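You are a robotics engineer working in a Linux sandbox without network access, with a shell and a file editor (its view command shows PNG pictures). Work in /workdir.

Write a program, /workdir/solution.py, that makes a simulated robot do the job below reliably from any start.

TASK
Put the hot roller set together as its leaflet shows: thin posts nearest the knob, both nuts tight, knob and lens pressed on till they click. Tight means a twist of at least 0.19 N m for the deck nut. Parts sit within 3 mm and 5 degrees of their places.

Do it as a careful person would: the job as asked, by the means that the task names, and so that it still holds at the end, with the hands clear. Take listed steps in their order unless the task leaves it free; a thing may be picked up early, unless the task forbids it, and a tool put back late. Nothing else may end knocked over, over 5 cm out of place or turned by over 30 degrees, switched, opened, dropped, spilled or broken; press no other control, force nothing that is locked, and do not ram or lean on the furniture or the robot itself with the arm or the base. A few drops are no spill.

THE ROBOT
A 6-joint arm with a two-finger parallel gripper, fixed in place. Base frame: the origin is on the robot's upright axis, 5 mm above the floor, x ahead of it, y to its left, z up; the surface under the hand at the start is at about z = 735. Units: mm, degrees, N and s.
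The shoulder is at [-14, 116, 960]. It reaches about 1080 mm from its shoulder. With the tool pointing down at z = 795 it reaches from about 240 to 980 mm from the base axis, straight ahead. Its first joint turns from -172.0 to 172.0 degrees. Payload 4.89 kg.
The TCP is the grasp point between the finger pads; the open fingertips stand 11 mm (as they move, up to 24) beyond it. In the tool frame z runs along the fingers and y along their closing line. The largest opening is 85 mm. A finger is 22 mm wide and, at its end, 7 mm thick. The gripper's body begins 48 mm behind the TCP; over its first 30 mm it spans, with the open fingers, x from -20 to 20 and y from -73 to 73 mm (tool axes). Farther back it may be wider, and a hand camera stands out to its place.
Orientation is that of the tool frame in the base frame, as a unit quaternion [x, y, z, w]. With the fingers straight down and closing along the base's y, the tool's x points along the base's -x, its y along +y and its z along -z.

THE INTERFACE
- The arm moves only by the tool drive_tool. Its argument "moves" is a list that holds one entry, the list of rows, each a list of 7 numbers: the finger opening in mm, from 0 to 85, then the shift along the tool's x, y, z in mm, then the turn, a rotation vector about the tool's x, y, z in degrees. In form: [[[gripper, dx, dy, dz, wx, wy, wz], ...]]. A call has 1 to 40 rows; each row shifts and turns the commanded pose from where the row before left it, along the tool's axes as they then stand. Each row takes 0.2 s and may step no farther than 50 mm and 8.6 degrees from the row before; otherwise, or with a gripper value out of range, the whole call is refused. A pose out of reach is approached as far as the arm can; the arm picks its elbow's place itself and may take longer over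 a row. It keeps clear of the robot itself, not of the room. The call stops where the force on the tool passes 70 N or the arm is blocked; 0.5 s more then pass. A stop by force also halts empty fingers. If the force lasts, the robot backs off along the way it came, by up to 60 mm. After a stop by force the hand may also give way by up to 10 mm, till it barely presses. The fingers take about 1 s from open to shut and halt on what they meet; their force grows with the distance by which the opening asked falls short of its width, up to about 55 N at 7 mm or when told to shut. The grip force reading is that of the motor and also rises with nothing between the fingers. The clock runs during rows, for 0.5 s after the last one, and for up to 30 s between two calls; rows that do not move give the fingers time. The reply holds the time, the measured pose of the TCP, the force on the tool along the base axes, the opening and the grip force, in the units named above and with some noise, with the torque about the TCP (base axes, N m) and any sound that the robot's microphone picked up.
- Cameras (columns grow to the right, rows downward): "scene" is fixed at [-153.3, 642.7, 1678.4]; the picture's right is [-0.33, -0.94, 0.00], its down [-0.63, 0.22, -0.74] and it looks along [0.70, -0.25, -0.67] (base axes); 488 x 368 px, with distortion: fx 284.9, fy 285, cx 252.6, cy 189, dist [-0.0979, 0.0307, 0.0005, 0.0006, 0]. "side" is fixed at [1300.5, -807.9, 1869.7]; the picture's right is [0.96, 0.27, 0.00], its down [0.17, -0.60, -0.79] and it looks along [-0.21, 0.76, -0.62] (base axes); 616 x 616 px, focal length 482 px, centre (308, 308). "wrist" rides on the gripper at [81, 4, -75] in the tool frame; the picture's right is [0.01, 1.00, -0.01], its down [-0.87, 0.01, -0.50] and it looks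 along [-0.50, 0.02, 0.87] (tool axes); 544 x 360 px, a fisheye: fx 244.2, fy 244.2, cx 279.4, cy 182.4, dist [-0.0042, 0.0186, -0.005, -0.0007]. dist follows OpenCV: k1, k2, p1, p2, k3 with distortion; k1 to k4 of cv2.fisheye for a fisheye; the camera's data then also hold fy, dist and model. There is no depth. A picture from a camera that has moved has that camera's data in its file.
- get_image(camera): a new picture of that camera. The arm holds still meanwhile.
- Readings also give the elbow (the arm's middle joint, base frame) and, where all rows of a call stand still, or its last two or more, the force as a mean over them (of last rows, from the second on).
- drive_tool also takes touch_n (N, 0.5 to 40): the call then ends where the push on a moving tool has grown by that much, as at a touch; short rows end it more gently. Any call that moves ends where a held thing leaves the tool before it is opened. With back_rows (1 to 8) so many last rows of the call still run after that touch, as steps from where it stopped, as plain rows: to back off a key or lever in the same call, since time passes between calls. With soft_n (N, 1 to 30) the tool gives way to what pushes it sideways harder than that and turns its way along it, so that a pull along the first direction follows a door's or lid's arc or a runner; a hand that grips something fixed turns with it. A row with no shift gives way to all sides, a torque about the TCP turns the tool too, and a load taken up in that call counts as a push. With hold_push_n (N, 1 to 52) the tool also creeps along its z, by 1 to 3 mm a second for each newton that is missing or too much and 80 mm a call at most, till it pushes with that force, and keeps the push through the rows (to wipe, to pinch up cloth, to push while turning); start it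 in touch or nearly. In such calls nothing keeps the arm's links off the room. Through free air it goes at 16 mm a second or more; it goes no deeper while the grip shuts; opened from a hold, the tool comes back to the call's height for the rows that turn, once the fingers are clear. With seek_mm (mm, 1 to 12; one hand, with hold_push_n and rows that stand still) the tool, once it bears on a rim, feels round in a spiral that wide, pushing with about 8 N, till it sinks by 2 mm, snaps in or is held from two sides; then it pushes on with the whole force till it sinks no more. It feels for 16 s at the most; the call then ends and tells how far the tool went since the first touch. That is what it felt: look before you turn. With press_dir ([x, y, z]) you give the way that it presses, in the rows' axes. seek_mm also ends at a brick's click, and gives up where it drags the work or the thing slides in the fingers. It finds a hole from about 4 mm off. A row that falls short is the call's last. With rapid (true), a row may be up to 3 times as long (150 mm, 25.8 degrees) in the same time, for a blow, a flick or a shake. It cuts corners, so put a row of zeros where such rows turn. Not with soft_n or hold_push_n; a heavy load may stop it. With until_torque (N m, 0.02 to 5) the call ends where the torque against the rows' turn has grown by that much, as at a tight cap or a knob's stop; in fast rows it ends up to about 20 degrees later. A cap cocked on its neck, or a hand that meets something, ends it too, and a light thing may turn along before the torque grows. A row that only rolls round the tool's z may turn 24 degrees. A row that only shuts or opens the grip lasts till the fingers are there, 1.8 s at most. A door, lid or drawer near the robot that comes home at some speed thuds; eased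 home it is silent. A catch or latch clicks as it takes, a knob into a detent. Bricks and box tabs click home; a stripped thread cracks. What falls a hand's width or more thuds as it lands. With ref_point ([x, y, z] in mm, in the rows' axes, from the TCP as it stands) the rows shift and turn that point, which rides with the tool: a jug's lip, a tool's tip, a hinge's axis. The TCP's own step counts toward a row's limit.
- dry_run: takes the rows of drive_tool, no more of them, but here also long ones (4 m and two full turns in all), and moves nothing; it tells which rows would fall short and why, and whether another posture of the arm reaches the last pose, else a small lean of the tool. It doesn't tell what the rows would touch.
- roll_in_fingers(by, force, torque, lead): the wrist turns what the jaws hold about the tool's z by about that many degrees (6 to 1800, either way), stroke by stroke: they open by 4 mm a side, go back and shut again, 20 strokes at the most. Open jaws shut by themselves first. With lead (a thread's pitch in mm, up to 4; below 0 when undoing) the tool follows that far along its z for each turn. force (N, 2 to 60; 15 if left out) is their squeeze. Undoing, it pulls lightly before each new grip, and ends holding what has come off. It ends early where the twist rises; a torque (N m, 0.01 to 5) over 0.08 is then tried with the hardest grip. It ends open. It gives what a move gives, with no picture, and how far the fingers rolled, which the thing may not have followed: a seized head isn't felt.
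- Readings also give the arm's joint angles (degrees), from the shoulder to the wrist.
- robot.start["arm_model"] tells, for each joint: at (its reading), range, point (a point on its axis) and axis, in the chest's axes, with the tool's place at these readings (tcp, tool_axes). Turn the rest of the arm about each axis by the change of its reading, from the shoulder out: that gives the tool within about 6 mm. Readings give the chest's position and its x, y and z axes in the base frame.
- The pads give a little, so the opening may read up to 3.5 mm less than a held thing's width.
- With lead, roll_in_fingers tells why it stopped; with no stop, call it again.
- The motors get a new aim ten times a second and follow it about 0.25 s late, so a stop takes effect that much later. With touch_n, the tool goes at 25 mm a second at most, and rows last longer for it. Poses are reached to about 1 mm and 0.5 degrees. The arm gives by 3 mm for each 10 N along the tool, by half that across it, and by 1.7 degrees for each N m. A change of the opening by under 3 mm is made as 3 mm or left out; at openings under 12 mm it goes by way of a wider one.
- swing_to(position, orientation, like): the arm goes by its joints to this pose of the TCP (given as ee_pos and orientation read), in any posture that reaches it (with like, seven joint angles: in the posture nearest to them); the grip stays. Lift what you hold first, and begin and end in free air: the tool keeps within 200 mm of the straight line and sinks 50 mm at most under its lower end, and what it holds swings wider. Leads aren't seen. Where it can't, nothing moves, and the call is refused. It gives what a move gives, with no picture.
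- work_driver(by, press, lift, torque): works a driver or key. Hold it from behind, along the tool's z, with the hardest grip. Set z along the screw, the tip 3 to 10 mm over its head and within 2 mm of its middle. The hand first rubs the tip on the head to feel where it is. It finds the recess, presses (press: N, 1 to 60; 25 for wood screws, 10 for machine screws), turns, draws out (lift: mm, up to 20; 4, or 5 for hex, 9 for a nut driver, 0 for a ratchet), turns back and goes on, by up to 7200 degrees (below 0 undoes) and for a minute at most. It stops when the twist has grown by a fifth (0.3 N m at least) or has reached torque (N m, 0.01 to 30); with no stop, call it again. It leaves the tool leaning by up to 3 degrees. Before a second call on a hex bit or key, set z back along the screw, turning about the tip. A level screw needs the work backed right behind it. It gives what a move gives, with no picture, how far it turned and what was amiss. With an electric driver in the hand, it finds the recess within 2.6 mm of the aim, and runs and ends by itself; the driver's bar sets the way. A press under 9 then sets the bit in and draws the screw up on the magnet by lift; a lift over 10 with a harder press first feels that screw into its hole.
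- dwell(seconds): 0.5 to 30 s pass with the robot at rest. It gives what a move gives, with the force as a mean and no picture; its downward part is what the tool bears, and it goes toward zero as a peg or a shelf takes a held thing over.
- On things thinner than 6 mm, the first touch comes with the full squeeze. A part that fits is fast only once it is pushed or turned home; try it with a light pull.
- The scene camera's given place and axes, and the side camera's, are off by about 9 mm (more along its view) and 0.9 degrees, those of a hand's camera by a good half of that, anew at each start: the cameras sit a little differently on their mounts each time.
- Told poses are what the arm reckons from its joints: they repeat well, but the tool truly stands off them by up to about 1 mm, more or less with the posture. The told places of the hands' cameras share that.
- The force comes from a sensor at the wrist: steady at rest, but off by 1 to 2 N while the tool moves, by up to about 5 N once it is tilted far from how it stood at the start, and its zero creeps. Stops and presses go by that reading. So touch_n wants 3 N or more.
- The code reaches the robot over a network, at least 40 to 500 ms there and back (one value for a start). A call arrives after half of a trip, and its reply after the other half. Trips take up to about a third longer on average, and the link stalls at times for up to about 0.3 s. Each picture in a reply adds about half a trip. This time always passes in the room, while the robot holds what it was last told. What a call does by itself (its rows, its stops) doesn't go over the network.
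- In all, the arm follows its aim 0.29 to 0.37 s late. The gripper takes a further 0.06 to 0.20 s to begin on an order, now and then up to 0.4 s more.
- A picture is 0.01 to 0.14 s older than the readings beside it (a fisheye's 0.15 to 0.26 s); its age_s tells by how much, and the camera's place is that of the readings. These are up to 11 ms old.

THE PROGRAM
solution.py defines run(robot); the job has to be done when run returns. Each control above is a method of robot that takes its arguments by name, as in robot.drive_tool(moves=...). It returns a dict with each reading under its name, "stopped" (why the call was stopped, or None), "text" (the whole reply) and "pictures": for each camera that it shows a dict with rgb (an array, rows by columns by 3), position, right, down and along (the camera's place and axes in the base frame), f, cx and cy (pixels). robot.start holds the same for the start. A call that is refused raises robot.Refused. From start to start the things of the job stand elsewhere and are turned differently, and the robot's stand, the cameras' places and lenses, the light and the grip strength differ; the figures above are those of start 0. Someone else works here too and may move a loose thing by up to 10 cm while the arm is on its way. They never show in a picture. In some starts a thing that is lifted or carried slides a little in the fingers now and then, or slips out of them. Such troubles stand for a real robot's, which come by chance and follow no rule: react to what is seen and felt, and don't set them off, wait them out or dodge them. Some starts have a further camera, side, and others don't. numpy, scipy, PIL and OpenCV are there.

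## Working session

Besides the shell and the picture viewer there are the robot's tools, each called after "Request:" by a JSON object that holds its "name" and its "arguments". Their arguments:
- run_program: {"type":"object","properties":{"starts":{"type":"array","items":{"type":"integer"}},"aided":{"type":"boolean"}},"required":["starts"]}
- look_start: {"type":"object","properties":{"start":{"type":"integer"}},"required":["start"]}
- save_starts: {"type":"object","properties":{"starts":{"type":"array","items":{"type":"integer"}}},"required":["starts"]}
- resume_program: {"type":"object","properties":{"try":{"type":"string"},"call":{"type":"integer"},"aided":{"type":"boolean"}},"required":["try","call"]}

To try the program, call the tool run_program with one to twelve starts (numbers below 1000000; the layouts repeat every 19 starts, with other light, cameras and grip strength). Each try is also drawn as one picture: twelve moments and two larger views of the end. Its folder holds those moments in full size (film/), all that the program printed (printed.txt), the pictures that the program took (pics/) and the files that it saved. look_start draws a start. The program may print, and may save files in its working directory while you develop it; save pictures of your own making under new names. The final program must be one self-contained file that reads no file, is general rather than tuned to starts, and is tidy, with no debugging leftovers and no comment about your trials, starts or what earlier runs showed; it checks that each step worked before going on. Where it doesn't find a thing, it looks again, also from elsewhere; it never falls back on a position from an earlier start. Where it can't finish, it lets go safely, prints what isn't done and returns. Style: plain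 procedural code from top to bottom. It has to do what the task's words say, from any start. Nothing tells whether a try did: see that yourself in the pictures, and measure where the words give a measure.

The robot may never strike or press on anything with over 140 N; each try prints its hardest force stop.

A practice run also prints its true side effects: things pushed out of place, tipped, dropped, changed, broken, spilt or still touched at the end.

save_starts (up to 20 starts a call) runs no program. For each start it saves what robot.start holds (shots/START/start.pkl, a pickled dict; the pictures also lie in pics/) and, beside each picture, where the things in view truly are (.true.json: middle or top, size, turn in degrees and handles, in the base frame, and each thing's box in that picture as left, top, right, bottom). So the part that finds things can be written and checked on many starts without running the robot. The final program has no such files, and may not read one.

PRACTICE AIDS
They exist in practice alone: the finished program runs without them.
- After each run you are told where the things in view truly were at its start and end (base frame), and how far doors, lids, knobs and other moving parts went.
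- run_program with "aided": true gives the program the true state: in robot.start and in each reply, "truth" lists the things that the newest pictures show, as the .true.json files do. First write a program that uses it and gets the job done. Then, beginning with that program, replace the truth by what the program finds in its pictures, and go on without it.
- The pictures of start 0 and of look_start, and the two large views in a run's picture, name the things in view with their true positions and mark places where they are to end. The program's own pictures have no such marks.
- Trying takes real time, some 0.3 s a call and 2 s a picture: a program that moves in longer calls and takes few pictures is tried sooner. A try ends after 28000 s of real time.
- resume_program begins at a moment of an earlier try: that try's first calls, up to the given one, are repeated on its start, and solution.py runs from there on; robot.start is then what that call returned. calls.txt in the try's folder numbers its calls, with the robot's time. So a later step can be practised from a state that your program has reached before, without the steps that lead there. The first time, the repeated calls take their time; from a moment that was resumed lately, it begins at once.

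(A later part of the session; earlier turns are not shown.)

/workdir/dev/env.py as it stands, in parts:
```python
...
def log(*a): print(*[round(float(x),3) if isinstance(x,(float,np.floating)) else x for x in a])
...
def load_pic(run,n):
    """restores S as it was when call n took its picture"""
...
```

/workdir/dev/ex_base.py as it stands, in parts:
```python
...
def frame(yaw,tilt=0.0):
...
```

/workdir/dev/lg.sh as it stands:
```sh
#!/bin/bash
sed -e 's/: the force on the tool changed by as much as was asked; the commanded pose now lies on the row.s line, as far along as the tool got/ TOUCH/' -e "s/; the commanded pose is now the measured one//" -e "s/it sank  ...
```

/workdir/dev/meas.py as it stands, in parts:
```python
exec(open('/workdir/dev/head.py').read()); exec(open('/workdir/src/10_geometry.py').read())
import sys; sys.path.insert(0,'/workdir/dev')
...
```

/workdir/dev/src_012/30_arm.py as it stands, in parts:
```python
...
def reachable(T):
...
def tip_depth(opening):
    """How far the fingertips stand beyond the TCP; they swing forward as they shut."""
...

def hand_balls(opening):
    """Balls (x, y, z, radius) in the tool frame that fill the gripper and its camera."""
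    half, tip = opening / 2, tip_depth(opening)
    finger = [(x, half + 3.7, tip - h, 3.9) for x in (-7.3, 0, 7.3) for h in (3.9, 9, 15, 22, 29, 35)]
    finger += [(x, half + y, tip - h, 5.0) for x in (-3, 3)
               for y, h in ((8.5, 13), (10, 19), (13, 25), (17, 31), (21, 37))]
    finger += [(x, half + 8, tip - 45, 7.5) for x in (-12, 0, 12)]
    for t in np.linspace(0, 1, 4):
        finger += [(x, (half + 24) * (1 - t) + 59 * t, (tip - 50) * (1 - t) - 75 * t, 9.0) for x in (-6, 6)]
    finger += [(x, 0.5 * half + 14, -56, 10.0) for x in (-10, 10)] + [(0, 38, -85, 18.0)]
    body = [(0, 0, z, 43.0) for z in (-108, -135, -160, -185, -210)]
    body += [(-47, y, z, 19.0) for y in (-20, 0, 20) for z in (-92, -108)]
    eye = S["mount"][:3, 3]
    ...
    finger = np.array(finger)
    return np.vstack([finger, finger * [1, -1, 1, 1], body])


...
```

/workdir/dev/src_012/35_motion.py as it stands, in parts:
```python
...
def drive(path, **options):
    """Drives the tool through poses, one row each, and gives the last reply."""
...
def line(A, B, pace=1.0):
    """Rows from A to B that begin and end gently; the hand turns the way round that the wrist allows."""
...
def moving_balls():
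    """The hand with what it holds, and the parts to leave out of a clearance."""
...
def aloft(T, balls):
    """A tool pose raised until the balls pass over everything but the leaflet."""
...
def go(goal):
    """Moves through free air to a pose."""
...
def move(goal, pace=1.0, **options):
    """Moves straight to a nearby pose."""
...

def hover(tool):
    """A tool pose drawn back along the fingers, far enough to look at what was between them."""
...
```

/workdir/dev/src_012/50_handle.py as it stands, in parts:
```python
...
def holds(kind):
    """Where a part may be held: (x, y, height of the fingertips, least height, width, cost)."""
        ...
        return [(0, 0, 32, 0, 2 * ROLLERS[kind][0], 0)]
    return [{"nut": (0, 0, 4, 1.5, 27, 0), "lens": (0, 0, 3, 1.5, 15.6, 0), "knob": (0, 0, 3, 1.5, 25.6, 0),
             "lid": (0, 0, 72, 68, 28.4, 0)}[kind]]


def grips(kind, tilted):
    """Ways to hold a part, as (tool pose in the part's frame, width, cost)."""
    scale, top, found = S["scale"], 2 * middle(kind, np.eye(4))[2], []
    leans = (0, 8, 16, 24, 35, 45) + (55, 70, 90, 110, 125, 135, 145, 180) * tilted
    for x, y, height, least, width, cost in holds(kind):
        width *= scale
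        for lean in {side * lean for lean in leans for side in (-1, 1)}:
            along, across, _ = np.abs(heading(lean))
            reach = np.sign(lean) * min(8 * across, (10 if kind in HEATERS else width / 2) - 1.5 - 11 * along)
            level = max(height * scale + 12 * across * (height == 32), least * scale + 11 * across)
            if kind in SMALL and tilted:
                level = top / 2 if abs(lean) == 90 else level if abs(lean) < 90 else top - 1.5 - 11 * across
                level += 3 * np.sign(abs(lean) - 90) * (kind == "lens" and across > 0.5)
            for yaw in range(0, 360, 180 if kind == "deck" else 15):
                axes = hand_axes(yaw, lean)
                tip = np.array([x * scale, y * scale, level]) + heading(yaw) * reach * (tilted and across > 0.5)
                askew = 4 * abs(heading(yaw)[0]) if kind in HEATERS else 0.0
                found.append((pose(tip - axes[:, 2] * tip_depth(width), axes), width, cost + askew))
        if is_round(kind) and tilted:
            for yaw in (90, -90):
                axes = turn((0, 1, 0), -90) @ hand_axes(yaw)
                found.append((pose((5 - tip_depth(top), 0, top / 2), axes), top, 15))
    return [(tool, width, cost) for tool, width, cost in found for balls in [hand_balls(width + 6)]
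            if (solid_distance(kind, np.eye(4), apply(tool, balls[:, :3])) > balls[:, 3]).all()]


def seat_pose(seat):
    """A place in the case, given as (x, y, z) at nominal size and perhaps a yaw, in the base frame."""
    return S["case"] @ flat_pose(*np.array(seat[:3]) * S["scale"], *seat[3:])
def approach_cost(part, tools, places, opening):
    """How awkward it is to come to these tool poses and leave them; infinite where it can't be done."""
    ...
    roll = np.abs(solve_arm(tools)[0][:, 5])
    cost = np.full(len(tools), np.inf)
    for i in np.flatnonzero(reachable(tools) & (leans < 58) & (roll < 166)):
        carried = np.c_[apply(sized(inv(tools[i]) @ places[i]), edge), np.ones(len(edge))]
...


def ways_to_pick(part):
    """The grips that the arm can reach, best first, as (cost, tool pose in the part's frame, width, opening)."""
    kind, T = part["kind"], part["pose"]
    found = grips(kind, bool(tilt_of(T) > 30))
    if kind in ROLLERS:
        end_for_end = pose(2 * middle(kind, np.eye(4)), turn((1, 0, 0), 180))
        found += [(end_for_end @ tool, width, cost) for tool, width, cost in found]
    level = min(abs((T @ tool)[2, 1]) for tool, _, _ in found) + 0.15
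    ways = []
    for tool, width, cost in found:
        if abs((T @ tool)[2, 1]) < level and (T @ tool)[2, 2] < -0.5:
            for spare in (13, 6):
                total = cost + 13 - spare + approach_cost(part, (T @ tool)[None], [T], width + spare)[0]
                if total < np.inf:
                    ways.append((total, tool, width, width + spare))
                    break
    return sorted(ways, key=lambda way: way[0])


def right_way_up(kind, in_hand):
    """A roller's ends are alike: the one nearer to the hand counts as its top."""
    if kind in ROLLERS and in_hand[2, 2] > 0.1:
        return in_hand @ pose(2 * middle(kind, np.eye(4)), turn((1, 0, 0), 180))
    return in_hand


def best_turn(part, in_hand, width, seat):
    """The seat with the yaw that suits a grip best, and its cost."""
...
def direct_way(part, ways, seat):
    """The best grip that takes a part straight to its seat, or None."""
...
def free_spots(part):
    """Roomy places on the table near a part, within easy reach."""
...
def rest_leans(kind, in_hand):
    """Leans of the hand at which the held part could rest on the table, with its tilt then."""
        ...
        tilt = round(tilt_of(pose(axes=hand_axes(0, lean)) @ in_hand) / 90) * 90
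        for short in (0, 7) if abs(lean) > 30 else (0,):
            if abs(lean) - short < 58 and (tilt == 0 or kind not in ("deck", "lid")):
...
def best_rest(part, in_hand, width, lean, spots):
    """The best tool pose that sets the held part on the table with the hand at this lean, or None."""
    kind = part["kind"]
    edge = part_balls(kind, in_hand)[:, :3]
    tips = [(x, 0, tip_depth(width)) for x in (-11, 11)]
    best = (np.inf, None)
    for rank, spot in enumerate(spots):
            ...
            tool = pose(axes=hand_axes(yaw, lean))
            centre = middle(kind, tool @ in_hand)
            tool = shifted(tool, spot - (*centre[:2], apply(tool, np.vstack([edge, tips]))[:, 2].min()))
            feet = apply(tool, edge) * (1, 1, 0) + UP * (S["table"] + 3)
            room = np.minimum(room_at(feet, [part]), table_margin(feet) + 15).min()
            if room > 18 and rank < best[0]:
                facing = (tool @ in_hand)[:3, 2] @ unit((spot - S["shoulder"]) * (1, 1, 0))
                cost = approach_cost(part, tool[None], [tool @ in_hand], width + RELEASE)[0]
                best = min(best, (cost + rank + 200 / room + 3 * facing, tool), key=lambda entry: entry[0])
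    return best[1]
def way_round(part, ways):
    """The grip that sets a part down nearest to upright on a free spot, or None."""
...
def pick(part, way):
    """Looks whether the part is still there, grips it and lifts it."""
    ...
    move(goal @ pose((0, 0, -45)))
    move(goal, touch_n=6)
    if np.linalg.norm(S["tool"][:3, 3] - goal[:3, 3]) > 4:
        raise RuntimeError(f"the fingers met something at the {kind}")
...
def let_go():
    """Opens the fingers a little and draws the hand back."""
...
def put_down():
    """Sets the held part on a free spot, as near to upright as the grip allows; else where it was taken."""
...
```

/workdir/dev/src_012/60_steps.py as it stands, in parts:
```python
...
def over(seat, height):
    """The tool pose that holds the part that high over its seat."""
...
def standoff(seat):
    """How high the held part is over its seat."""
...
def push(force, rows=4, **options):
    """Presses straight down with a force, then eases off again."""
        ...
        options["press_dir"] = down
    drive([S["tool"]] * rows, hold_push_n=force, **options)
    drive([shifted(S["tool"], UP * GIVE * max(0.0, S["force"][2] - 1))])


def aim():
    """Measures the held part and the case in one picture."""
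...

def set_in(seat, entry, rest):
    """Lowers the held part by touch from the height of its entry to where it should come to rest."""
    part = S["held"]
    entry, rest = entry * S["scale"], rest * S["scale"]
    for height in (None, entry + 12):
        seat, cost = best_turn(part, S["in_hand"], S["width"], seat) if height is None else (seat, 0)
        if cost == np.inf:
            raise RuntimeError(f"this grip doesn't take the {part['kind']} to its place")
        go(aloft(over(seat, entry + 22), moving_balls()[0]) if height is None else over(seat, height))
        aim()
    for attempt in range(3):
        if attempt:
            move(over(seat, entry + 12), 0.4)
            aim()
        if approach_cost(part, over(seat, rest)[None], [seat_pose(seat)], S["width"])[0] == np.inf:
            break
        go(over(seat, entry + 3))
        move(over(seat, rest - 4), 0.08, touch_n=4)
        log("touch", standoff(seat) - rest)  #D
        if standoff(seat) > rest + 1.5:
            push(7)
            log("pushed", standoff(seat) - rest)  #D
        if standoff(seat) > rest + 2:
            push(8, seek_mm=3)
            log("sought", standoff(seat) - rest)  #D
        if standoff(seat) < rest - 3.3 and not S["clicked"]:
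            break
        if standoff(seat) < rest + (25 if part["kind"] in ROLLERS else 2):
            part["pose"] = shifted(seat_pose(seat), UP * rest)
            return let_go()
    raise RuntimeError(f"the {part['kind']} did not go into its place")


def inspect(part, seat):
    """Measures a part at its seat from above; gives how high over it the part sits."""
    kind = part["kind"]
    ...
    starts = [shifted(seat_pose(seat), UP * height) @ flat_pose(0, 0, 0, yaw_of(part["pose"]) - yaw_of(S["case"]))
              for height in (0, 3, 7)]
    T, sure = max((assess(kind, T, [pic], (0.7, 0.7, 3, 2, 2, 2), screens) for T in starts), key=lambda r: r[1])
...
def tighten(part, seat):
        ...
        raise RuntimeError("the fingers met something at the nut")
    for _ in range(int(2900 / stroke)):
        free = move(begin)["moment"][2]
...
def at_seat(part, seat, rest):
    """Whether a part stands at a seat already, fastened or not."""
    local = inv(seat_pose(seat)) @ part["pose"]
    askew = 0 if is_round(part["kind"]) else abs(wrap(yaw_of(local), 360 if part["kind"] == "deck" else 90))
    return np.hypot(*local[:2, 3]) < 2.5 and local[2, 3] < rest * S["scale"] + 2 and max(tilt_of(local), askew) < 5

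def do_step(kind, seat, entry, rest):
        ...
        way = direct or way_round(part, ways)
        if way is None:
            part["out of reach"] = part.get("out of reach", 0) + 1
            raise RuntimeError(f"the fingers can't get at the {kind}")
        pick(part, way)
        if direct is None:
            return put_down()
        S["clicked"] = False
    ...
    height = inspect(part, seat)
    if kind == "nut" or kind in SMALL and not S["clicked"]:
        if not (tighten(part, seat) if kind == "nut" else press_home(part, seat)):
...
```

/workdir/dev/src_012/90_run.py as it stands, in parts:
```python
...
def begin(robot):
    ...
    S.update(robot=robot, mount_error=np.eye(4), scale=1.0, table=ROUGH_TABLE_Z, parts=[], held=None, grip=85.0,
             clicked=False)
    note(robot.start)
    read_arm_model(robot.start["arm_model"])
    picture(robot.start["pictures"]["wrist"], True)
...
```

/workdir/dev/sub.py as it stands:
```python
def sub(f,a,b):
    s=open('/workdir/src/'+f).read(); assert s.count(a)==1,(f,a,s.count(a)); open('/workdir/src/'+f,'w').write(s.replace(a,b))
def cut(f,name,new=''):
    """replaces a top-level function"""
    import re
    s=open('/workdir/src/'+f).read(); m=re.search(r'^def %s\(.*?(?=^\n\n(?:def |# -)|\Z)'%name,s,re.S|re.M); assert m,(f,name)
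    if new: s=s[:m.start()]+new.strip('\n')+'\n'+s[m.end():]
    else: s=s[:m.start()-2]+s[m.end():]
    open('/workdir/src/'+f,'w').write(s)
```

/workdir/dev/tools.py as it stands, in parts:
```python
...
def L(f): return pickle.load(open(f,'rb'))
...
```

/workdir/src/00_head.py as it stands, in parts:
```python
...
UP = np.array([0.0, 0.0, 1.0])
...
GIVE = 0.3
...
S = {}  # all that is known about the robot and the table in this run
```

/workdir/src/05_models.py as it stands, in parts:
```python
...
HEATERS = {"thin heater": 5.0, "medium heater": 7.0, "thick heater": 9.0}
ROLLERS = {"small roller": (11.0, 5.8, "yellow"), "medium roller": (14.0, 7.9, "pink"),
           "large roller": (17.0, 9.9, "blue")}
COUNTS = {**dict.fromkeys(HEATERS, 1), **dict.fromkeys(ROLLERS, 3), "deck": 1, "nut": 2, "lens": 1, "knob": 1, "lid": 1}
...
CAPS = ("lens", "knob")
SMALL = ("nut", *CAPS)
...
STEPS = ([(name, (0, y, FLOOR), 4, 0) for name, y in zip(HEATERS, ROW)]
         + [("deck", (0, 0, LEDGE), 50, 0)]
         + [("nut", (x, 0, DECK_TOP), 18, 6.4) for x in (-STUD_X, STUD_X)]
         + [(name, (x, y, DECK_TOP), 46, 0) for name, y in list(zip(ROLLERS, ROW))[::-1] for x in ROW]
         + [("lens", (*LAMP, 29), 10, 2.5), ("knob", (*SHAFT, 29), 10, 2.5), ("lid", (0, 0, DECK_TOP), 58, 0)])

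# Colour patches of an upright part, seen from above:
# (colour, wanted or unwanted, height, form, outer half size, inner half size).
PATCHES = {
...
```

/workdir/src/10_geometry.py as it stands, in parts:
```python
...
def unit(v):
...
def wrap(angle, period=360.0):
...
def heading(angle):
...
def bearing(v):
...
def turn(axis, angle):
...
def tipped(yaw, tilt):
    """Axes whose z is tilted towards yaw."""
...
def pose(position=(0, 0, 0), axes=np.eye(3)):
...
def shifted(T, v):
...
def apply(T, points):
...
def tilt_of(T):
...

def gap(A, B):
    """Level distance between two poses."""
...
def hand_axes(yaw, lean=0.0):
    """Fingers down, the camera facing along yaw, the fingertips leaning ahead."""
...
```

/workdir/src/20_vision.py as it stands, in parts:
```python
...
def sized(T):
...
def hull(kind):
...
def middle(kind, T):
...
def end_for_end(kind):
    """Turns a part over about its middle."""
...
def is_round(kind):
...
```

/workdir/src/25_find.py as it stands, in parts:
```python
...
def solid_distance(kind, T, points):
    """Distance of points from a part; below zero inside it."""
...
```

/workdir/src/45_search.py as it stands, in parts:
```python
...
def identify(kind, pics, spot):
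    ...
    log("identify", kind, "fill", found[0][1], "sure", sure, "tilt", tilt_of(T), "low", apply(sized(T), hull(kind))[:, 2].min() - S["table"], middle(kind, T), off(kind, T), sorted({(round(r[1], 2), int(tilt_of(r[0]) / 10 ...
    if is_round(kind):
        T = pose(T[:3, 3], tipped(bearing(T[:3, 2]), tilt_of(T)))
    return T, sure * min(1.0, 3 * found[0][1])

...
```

```bash
cd /workdir && cat > /tmp/ed.py <<'E'
exec(open('/workdir/dev/sub.py').read())
sub('10_geometry.py','''def gap(A, B):''','''def unspun(T):
    """The pose of a round part, spun about its axis so that its y is level."""
    return pose(T[:3, 3], tipped(bearing(T[:3, 2]), tilt_of(T)))


def gap(A, B):''')
sub('45_search.py','''    if is_round(kind):
        T = pose(T[:3, 3], tipped(bearing(T[:3, 2]), tilt_of(T)))
    return T, sure''','''    return unspun(T) if is_round(kind) else T, sure''')
sub('35_motion.py','''def hover(tool):''','''def feel(goal, force):
    """Moves straight to a nearby pose, the last bit very slowly; a touch ends the move."""
    near = shifted(goal, 4 * unit(S["tool"][:3, 3] - goal[:3, 3]))
    return drive(line(S["tool"], near) + line(near, goal, 0.025) + [goal], touch_n=force)


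def hover(tool):''')
f='50_handle.py'
sub(f,'"nut": (0, 0, 4, 1.5, 27, 0), "lens": (0, 0, 3, 1.5, 15.6, 0), "knob": (0, 0, 3, 1.5, 25.6, 0)','"nut": (0, 0, 4, 2, 27, 0), "lens": (0, 0, 3, 2, 15.6, 0), "knob": (0, 0, 3.5, 2, 25.6, 0)')
cut(f,'grips','''
def grips(kind, tilted):
    """Ways to hold a part, as (tool pose in the part's frame, width, cost)."""
    scale, top, found = S["scale"], 2 * middle(kind, np.eye(4))[2], []
    leans = (0, 8, 16, 24, 35, 45) + (55, 70, 90, 110, 125, 135, 145, 180) * tilted
    rise = 12 if kind in HEATERS or kind in ROLLERS else 0
    for x, y, height, least, width, cost in holds(kind):
        width *= scale
        for lean in {side * lean for lean in leans for side in (-1, 1)}:
            along, across, _ = np.abs(heading(lean))
            reach = np.sign(lean) * min(8 * across, (10 if kind in HEATERS else width / 2) - 2 - 11 * along)
            level = max(height * scale + rise * across, least * scale + 11 * across)
            if kind in SMALL and tilted:
                level = top / 2 if abs(lean) == 90 else level if abs(lean) < 90 else top - 2 - 11 * across
                level -= 3 * (kind == "lens" and abs(lean) < 90 and across > 0.5)
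            for yaw in range(0, 360, 180 if kind == "deck" else 15):
                axes = hand_axes(yaw, lean)
                tip = np.array([x * scale, y * scale, level]) + heading(yaw) * reach * (tilted and across > 0.5)
                askew = 4 * abs(heading(yaw)[0]) if kind in HEATERS else 0.0
                found.append((pose(tip - axes[:, 2] * tip_depth(width), axes), width, cost + askew))
        if is_round(kind) and tilted:
            for yaw in (90, -90):
                axes = turn((0, 1, 0), -90) @ hand_axes(yaw)
                found.append((pose((5 - tip_depth(top), 0, top / 2), axes), top, 15))
    found = [(tool, width, cost) for tool, width, cost in found for balls in [hand_balls(width + 6)]
             if (solid_distance(kind, np.eye(4), apply(tool, balls[:, :3])) > balls[:, 3]).all()]
    return found + [(end_for_end(kind) @ tool, width, cost) for tool, width, cost in found if kind in ROLLERS]
''')
sub(f,'''    cost = np.full(len(tools), np.inf)
    for i in np.flatnonzero(reachable(tools) & (leans < 58) & (roll < 166)):''','''    lowest = np.array([apply(tool, fingertips(opening - 6))[:, 2].min() for tool in tools])
    cost = np.full(len(tools), np.inf)
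    for i in np.flatnonzero(reachable(tools) & (leans < 58) & (roll < 166) & (lowest > S["table"] + 1)):''')
sub('30_arm.py','''def hand_balls(''','''def fingertips(opening):
    """The outer corners of the fingertips in the tool frame."""
    return np.array([(x, side * (opening / 2 + 7), tip_depth(opening)) for x in (-11, 11) for side in (-1, 1)])


def hand_balls(''')
cut(f,'ways_to_pick','''
def ways_to_pick(part):
    """The grips that the arm can reach, best first, as (cost, tool pose in the part's frame, width, opening).

    Where it is cramped, the fingers open less and stand a little aside.
    """
    T = part["pose"]
    found = [(T @ tool, width, cost) for tool, width, cost in grips(part["kind"], bool(tilt_of(T) > 30))]
    level = min(abs(tool[2, 1]) for tool, _, _ in found) + 0.15
    ways = []
    for tool, width, cost in found:
        if abs(tool[2, 1]) < level and tool[2, 2] < -0.5:
            lift = np.clip(S["table"] + 1.8 - apply(tool, fingertips(width))[:, 2].min(), 0, 3)
            for spare, aside, extra in ((13, 0, 0), (6, 0, 7), (6, 5, 12), (6, -5, 12)):
                near = shifted(tool, lift * UP + aside * unit(np.cross(tool[:3, 1], UP)))
                total = cost + extra + approach_cost(part, near[None], [T], width + spare)[0]
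                if total < np.inf:
                    ways.append((total, inv(T) @ near, width, width + spare))
                    break
    return sorted(ways, key=lambda way: way[0])
''')
sub(f,'''    if kind in ROLLERS and in_hand[2, 2] > 0.1:
        return in_hand @ pose(2 * middle(kind, np.eye(4)), turn((1, 0, 0), 180))
    return in_hand
''','''    return in_hand @ end_for_end(kind) if kind in ROLLERS and in_hand[2, 2] > 0.1 else in_hand
''')
sub(f,'''        for short in (0, 7) if abs(lean) > 30 else (0,):''','''        for short in (0,) if abs(lean) < 30 else (0, 7, 20) if kind in SMALL else (0, 7):''')
sub(f,'''    tips = [(x, 0, tip_depth(width)) for x in (-11, 11)]
''','')
sub(f,'''            centre = middle(kind, tool @ in_hand)
            tool = shifted(tool, spot - (*centre[:2], apply(tool, np.vstack([edge, tips]))[:, 2].min()))
''','''            lowest = min(apply(tool, edge)[:, 2].min() - 0.4, apply(tool, fingertips(width))[:, 2].min() - 1.8)
            tool = shifted(tool, spot - (*middle(kind, tool @ in_hand)[:2], lowest))
''')
sub(f,'''                facing = (tool @ in_hand)[:3, 2] @ unit((spot - S["shoulder"]) * (1, 1, 0))
''','''                end_on = abs((tool @ in_hand)[:3, 2] @ unit((spot - S["shoulder"]) * (1, 1, 0)))
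''')
sub(f,'+ 3 * facing, tool)','+ 8 * end_on, tool)')
sub(f,'''    """The best tool pose that sets the held part on the table with the hand at this lean, or None."""''','''    """The best tool pose that sets the held part on the table with the hand at this lean, or None.

    A part on its side is laid across the arm, as it can then be stood up from either end.
    """''')
sub(f,'    move(goal, touch_n=6)\n','    feel(goal, 6)\n')
cut(f,'lower','''
def settled(kind, T):
    """The pose in which a part comes to rest on the table when it is let go just over it."""
    lowest = min(apply(sized(T), hull(kind)), key=lambda point: point[2])
    T = pose(lowest, turn(np.cross(T[:3, 2], UP), wrap(tilt_of(T), 90))) @ shifted(T, -lowest)
    T = shifted(T, UP * (S["table"] - apply(sized(T), hull(kind))[:, 2].min()))
    return unspun(T) if is_round(kind) else T


def lower(goal):
    """Lowers the held part onto the table and lets go of it."""
    part = S["held"]
    go(aloft(goal, moving_balls()[0]))
    move(shifted(goal, 25 * UP), 0.6)
    feel(goal, 4)
    log("lowered", part["kind"], S["tool"][2, 3] - goal[2, 3], "tilt", tilt_of(S["tool"] @ S["in_hand"]))  #D
    part["pose"] = settled(part["kind"], S["tool"] @ S["in_hand"])
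    let_go()
''')
s=open('/workdir/src/'+f).read()+'''

def make_room(part):
    """Sets aside a loose part that stands in the way of another; tells whether there was one."""
    near = [other for other in S["parts"] if other is not part and other["seat"] is None
            and solid_distance(other["kind"], other["pose"], middle(part["kind"], part["pose"])) < 90]
    for other in sorted(near, key=lambda other: gap(other["pose"], part["pose"])):
        way = way_round(other, ways_to_pick(other))
        if way is not None:
            pick(other, way)
            put_down()
            return True
    return False
'''
open('/workdir/src/'+f,'w').write(s)
f='60_steps.py'
sub(f,'''    drive([S["tool"]] * rows, hold_push_n=force, **options)
    drive([shifted(S["tool"], UP * GIVE * max(0.0, S["force"][2] - 1))])
''','''    if not drive([S["tool"]] * rows, hold_push_n=force, **options)["stopped"]:
        drive([shifted(S["tool"], UP * GIVE * max(0.0, S["force"][2] - 1))])
''')
cut(f,'set_in','''
def set_in(seat, entry, rest):
    """Lowers the held part by touch from the height of its entry to where it should come to rest."""
    part = S["held"]
    kind, entry, rest = part["kind"], entry * S["scale"], rest * S["scale"]
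    slack = 5.5 if kind == "nut" else 2.0
    seat, cost = best_turn(part, S["in_hand"], S["width"], seat)
    if cost == np.inf:
        raise RuntimeError(f"this grip doesn't take the {kind} to its place")
    go(aloft(over(seat, entry + 22), moving_balls()[0]))
    aim()
    for tries_left in (2, 1, 0):
        go(over(seat, entry + 12))
        aim()
        if approach_cost(part, over(seat, rest)[None], [seat_pose(seat)], S["width"])[0] == np.inf:
            break
        go(over(seat, entry + 3))
        move(over(seat, rest - slack - 2), 0.08, touch_n=4)
        log("touch", standoff(seat) - rest)  #D
        if standoff(seat) > rest + slack - 0.5:
            push(7)
            log("pushed", standoff(seat) - rest)  #D
        if standoff(seat) > rest + slack:
            push(8, seek_mm=3)
            log("sought", standoff(seat) - rest)  #D
        if standoff(seat) < rest - slack - 1.3 and not S["clicked"]:
            break
        slides_home = kind in ROLLERS and standoff(seat) < (5 if tries_left else 30)
        if standoff(seat) < rest + slack or slides_home:
            part["pose"] = shifted(seat_pose(seat), UP * rest)
            S["set in"].add(seat[:3])
            return let_go()
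        move(shifted(S["tool"], UP * (entry + 8 - standoff(seat))), 0.4)
    raise RuntimeError(f"the {kind} did not go into its place")
''')
sub(f,'for height in (0, 3, 7)]','for height in (0, 3, 6, 9)]')
sub(f,'int(2900 / stroke)','int(3800 / stroke)')
sub(f,'''    """Whether a part stands at a seat already, fastened or not."""
''','''    """Whether a part has been set in at a seat already, fastened or not."""
    if seat not in S["set in"]:
        return False
''')
sub(f,'''        if way is None:
            part["out of reach"] = part.get("out of reach", 0) + 1
            raise RuntimeError(f"the fingers can't get at the {kind}")
''','''        if way is None:
            part["out of reach"] = part.get("out of reach", 0) + 1
            if make_room(part):
                return None
            raise RuntimeError(f"the fingers can't get at the {kind}")
''')
sub(f,'kind in SMALL and not S["clicked"]','kind in CAPS and not S["clicked"]')
sub('90_run.py','''             clicked=False)
''','''             clicked=False)
    S["set in"] = set()
''')
E
python3 /tmp/ed.py; cat > /tmp/a.py <<'E'
exec(open('/workdir/dev/env.py').read())
for run,n,kind in (('012_start13',52,'lens'),('012_start13',78,'lens'),('012_start16',123,'knob'),('012_start16',162,'knob'),('012_start14',-1,'lens'),('012_start15',-1,'lens')):
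    if n<0: n=[c[0] for c in L(f'/workdir/runs/{run}/calls.pkl') if c[1]=='get_image'][-1]
    p=load_pic(run,n); S['clutter']=cKDTree([(0,0,0)]); print(run,n)
    part=[q for q in S['parts'] if q['kind']==kind][0]; seat=[s for s in STEPS if s[0]==kind][0][1]
    for i in range(4):
        ways=ways_to_pick(part)
        if direct_way(part,ways,seat): break
        way=way_round(part,ways)
        if way is None: break
        ih=inv(way[1]); spots=free_spots(part)
        tool=next(t for t in (best_rest(part,ih,way[2],l,spots) for _,l in rest_leans(kind,ih)) if t is not None)
        print('  drop',apply(sized(tool@ih),hull(kind))[:,2].min()-S['table'],tilt_of(tool@ih))
        part['pose']=settled(kind,tool@ih)
E
python3 /tmp/a.py | sed -e 's/np.float64//g' -e 's/  */ /g'
```

```text
012_start13 52
plan lens 8 inf None
way round lens 53.151 pick lean 5.181 put lean 0.0 ((16.053925233494514), (29.053925233494514))
 drop 0.39999999999997726 90.00000000000003
plan lens 14 inf None
way round lens 12.877 pick lean 35.0 put lean -55.0 ((16.053925233494514), (29.053925233494514))
 drop 2.7418044572241342 8.537736462515939e-07
plan lens 204 13.159 ((0.0), (13.0))
012_start13 78
plan lens 7 inf None
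way round lens 19.576 pick lean 20.102 put lean -50.0 ((16.053925233494514), (29.053925233494514))
 drop 0.39999999999997726 20.000000000050022
plan lens 202 13.154 ((0.0), (13.0))
012_start16 123
plan knob 75 inf None
way round knob 56.71 pick lean 35.001 put lean -55.0 ((24.364186618597717), (37.364186618597714))
 drop 0.39999999999997726 90.00000000005502
plan knob 15 inf None
way round knob 14.63 pick lean 45.0 put lean 45.0 ((24.364186618597717), (37.364186618597714))
 drop 0.39999999999997726 8.537736462515939e-07
plan knob 219 11.758 ((0.0), (12.999999999999996))
012_start16 162
plan knob 5 inf None
way round knob 19.43 pick lean 20.079 put lean -50.0 ((24.364186618597717), (37.364186618597714))
 drop 0.39999999999997726 20.000000000050022
plan knob 222 11.754 ((0.0), (12.999999999999996))
012_start14 114
plan lens 4 inf None
way round lens 73.249 pick lean 1.981 put lean 45.0 ((14.682998006739357), (20.682998006739357))
 drop 0.40000000000009095 90.00000000004499
plan lens 18 inf None
way round lens 13.228 pick lean 35.0 put lean -55.0 ((14.682998006739357), (27.682998006739357))
 drop 2.9175643580902033 8.537736462515939e-07
plan lens 226 13.775 ((0.0), (13.0))
012_start15 114
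plan lens 7 29.584 ((0.0), (6.000000000000002))
```

```bash
cd /workdir && cat > /tmp/ed.py <<'E'
exec(open('/workdir/dev/sub.py').read())
f='60_steps.py'
sub(f,'''    slack = 5.5 if kind == "nut" else 2.0
''','''    slack = SLACK[kind]
''')
sub(f,'''    return np.hypot(*local[:2, 3]) < 2.5 and local[2, 3] < rest * S["scale"] + 2 and max(tilt_of(local), askew) < 5''','''    proud = local[2, 3] - rest * S["scale"]
    return np.hypot(*local[:2, 3]) < 2.5 and proud < SLACK[part["kind"]] and max(tilt_of(local), askew) < 5''')
sub('05_models.py','''
# Colour patches of''','''SLACK = {**dict.fromkeys(COUNTS, 2.0), "nut": 5.5}  # by how much that resting height may differ

# Colour patches of''')
E
python3 /tmp/ed.py; python3 dev/build.py; python3 -m pyflakes solution.py 2>&1 | head
```

```text
1919 lines
python3.13: No module named pyflakes
```

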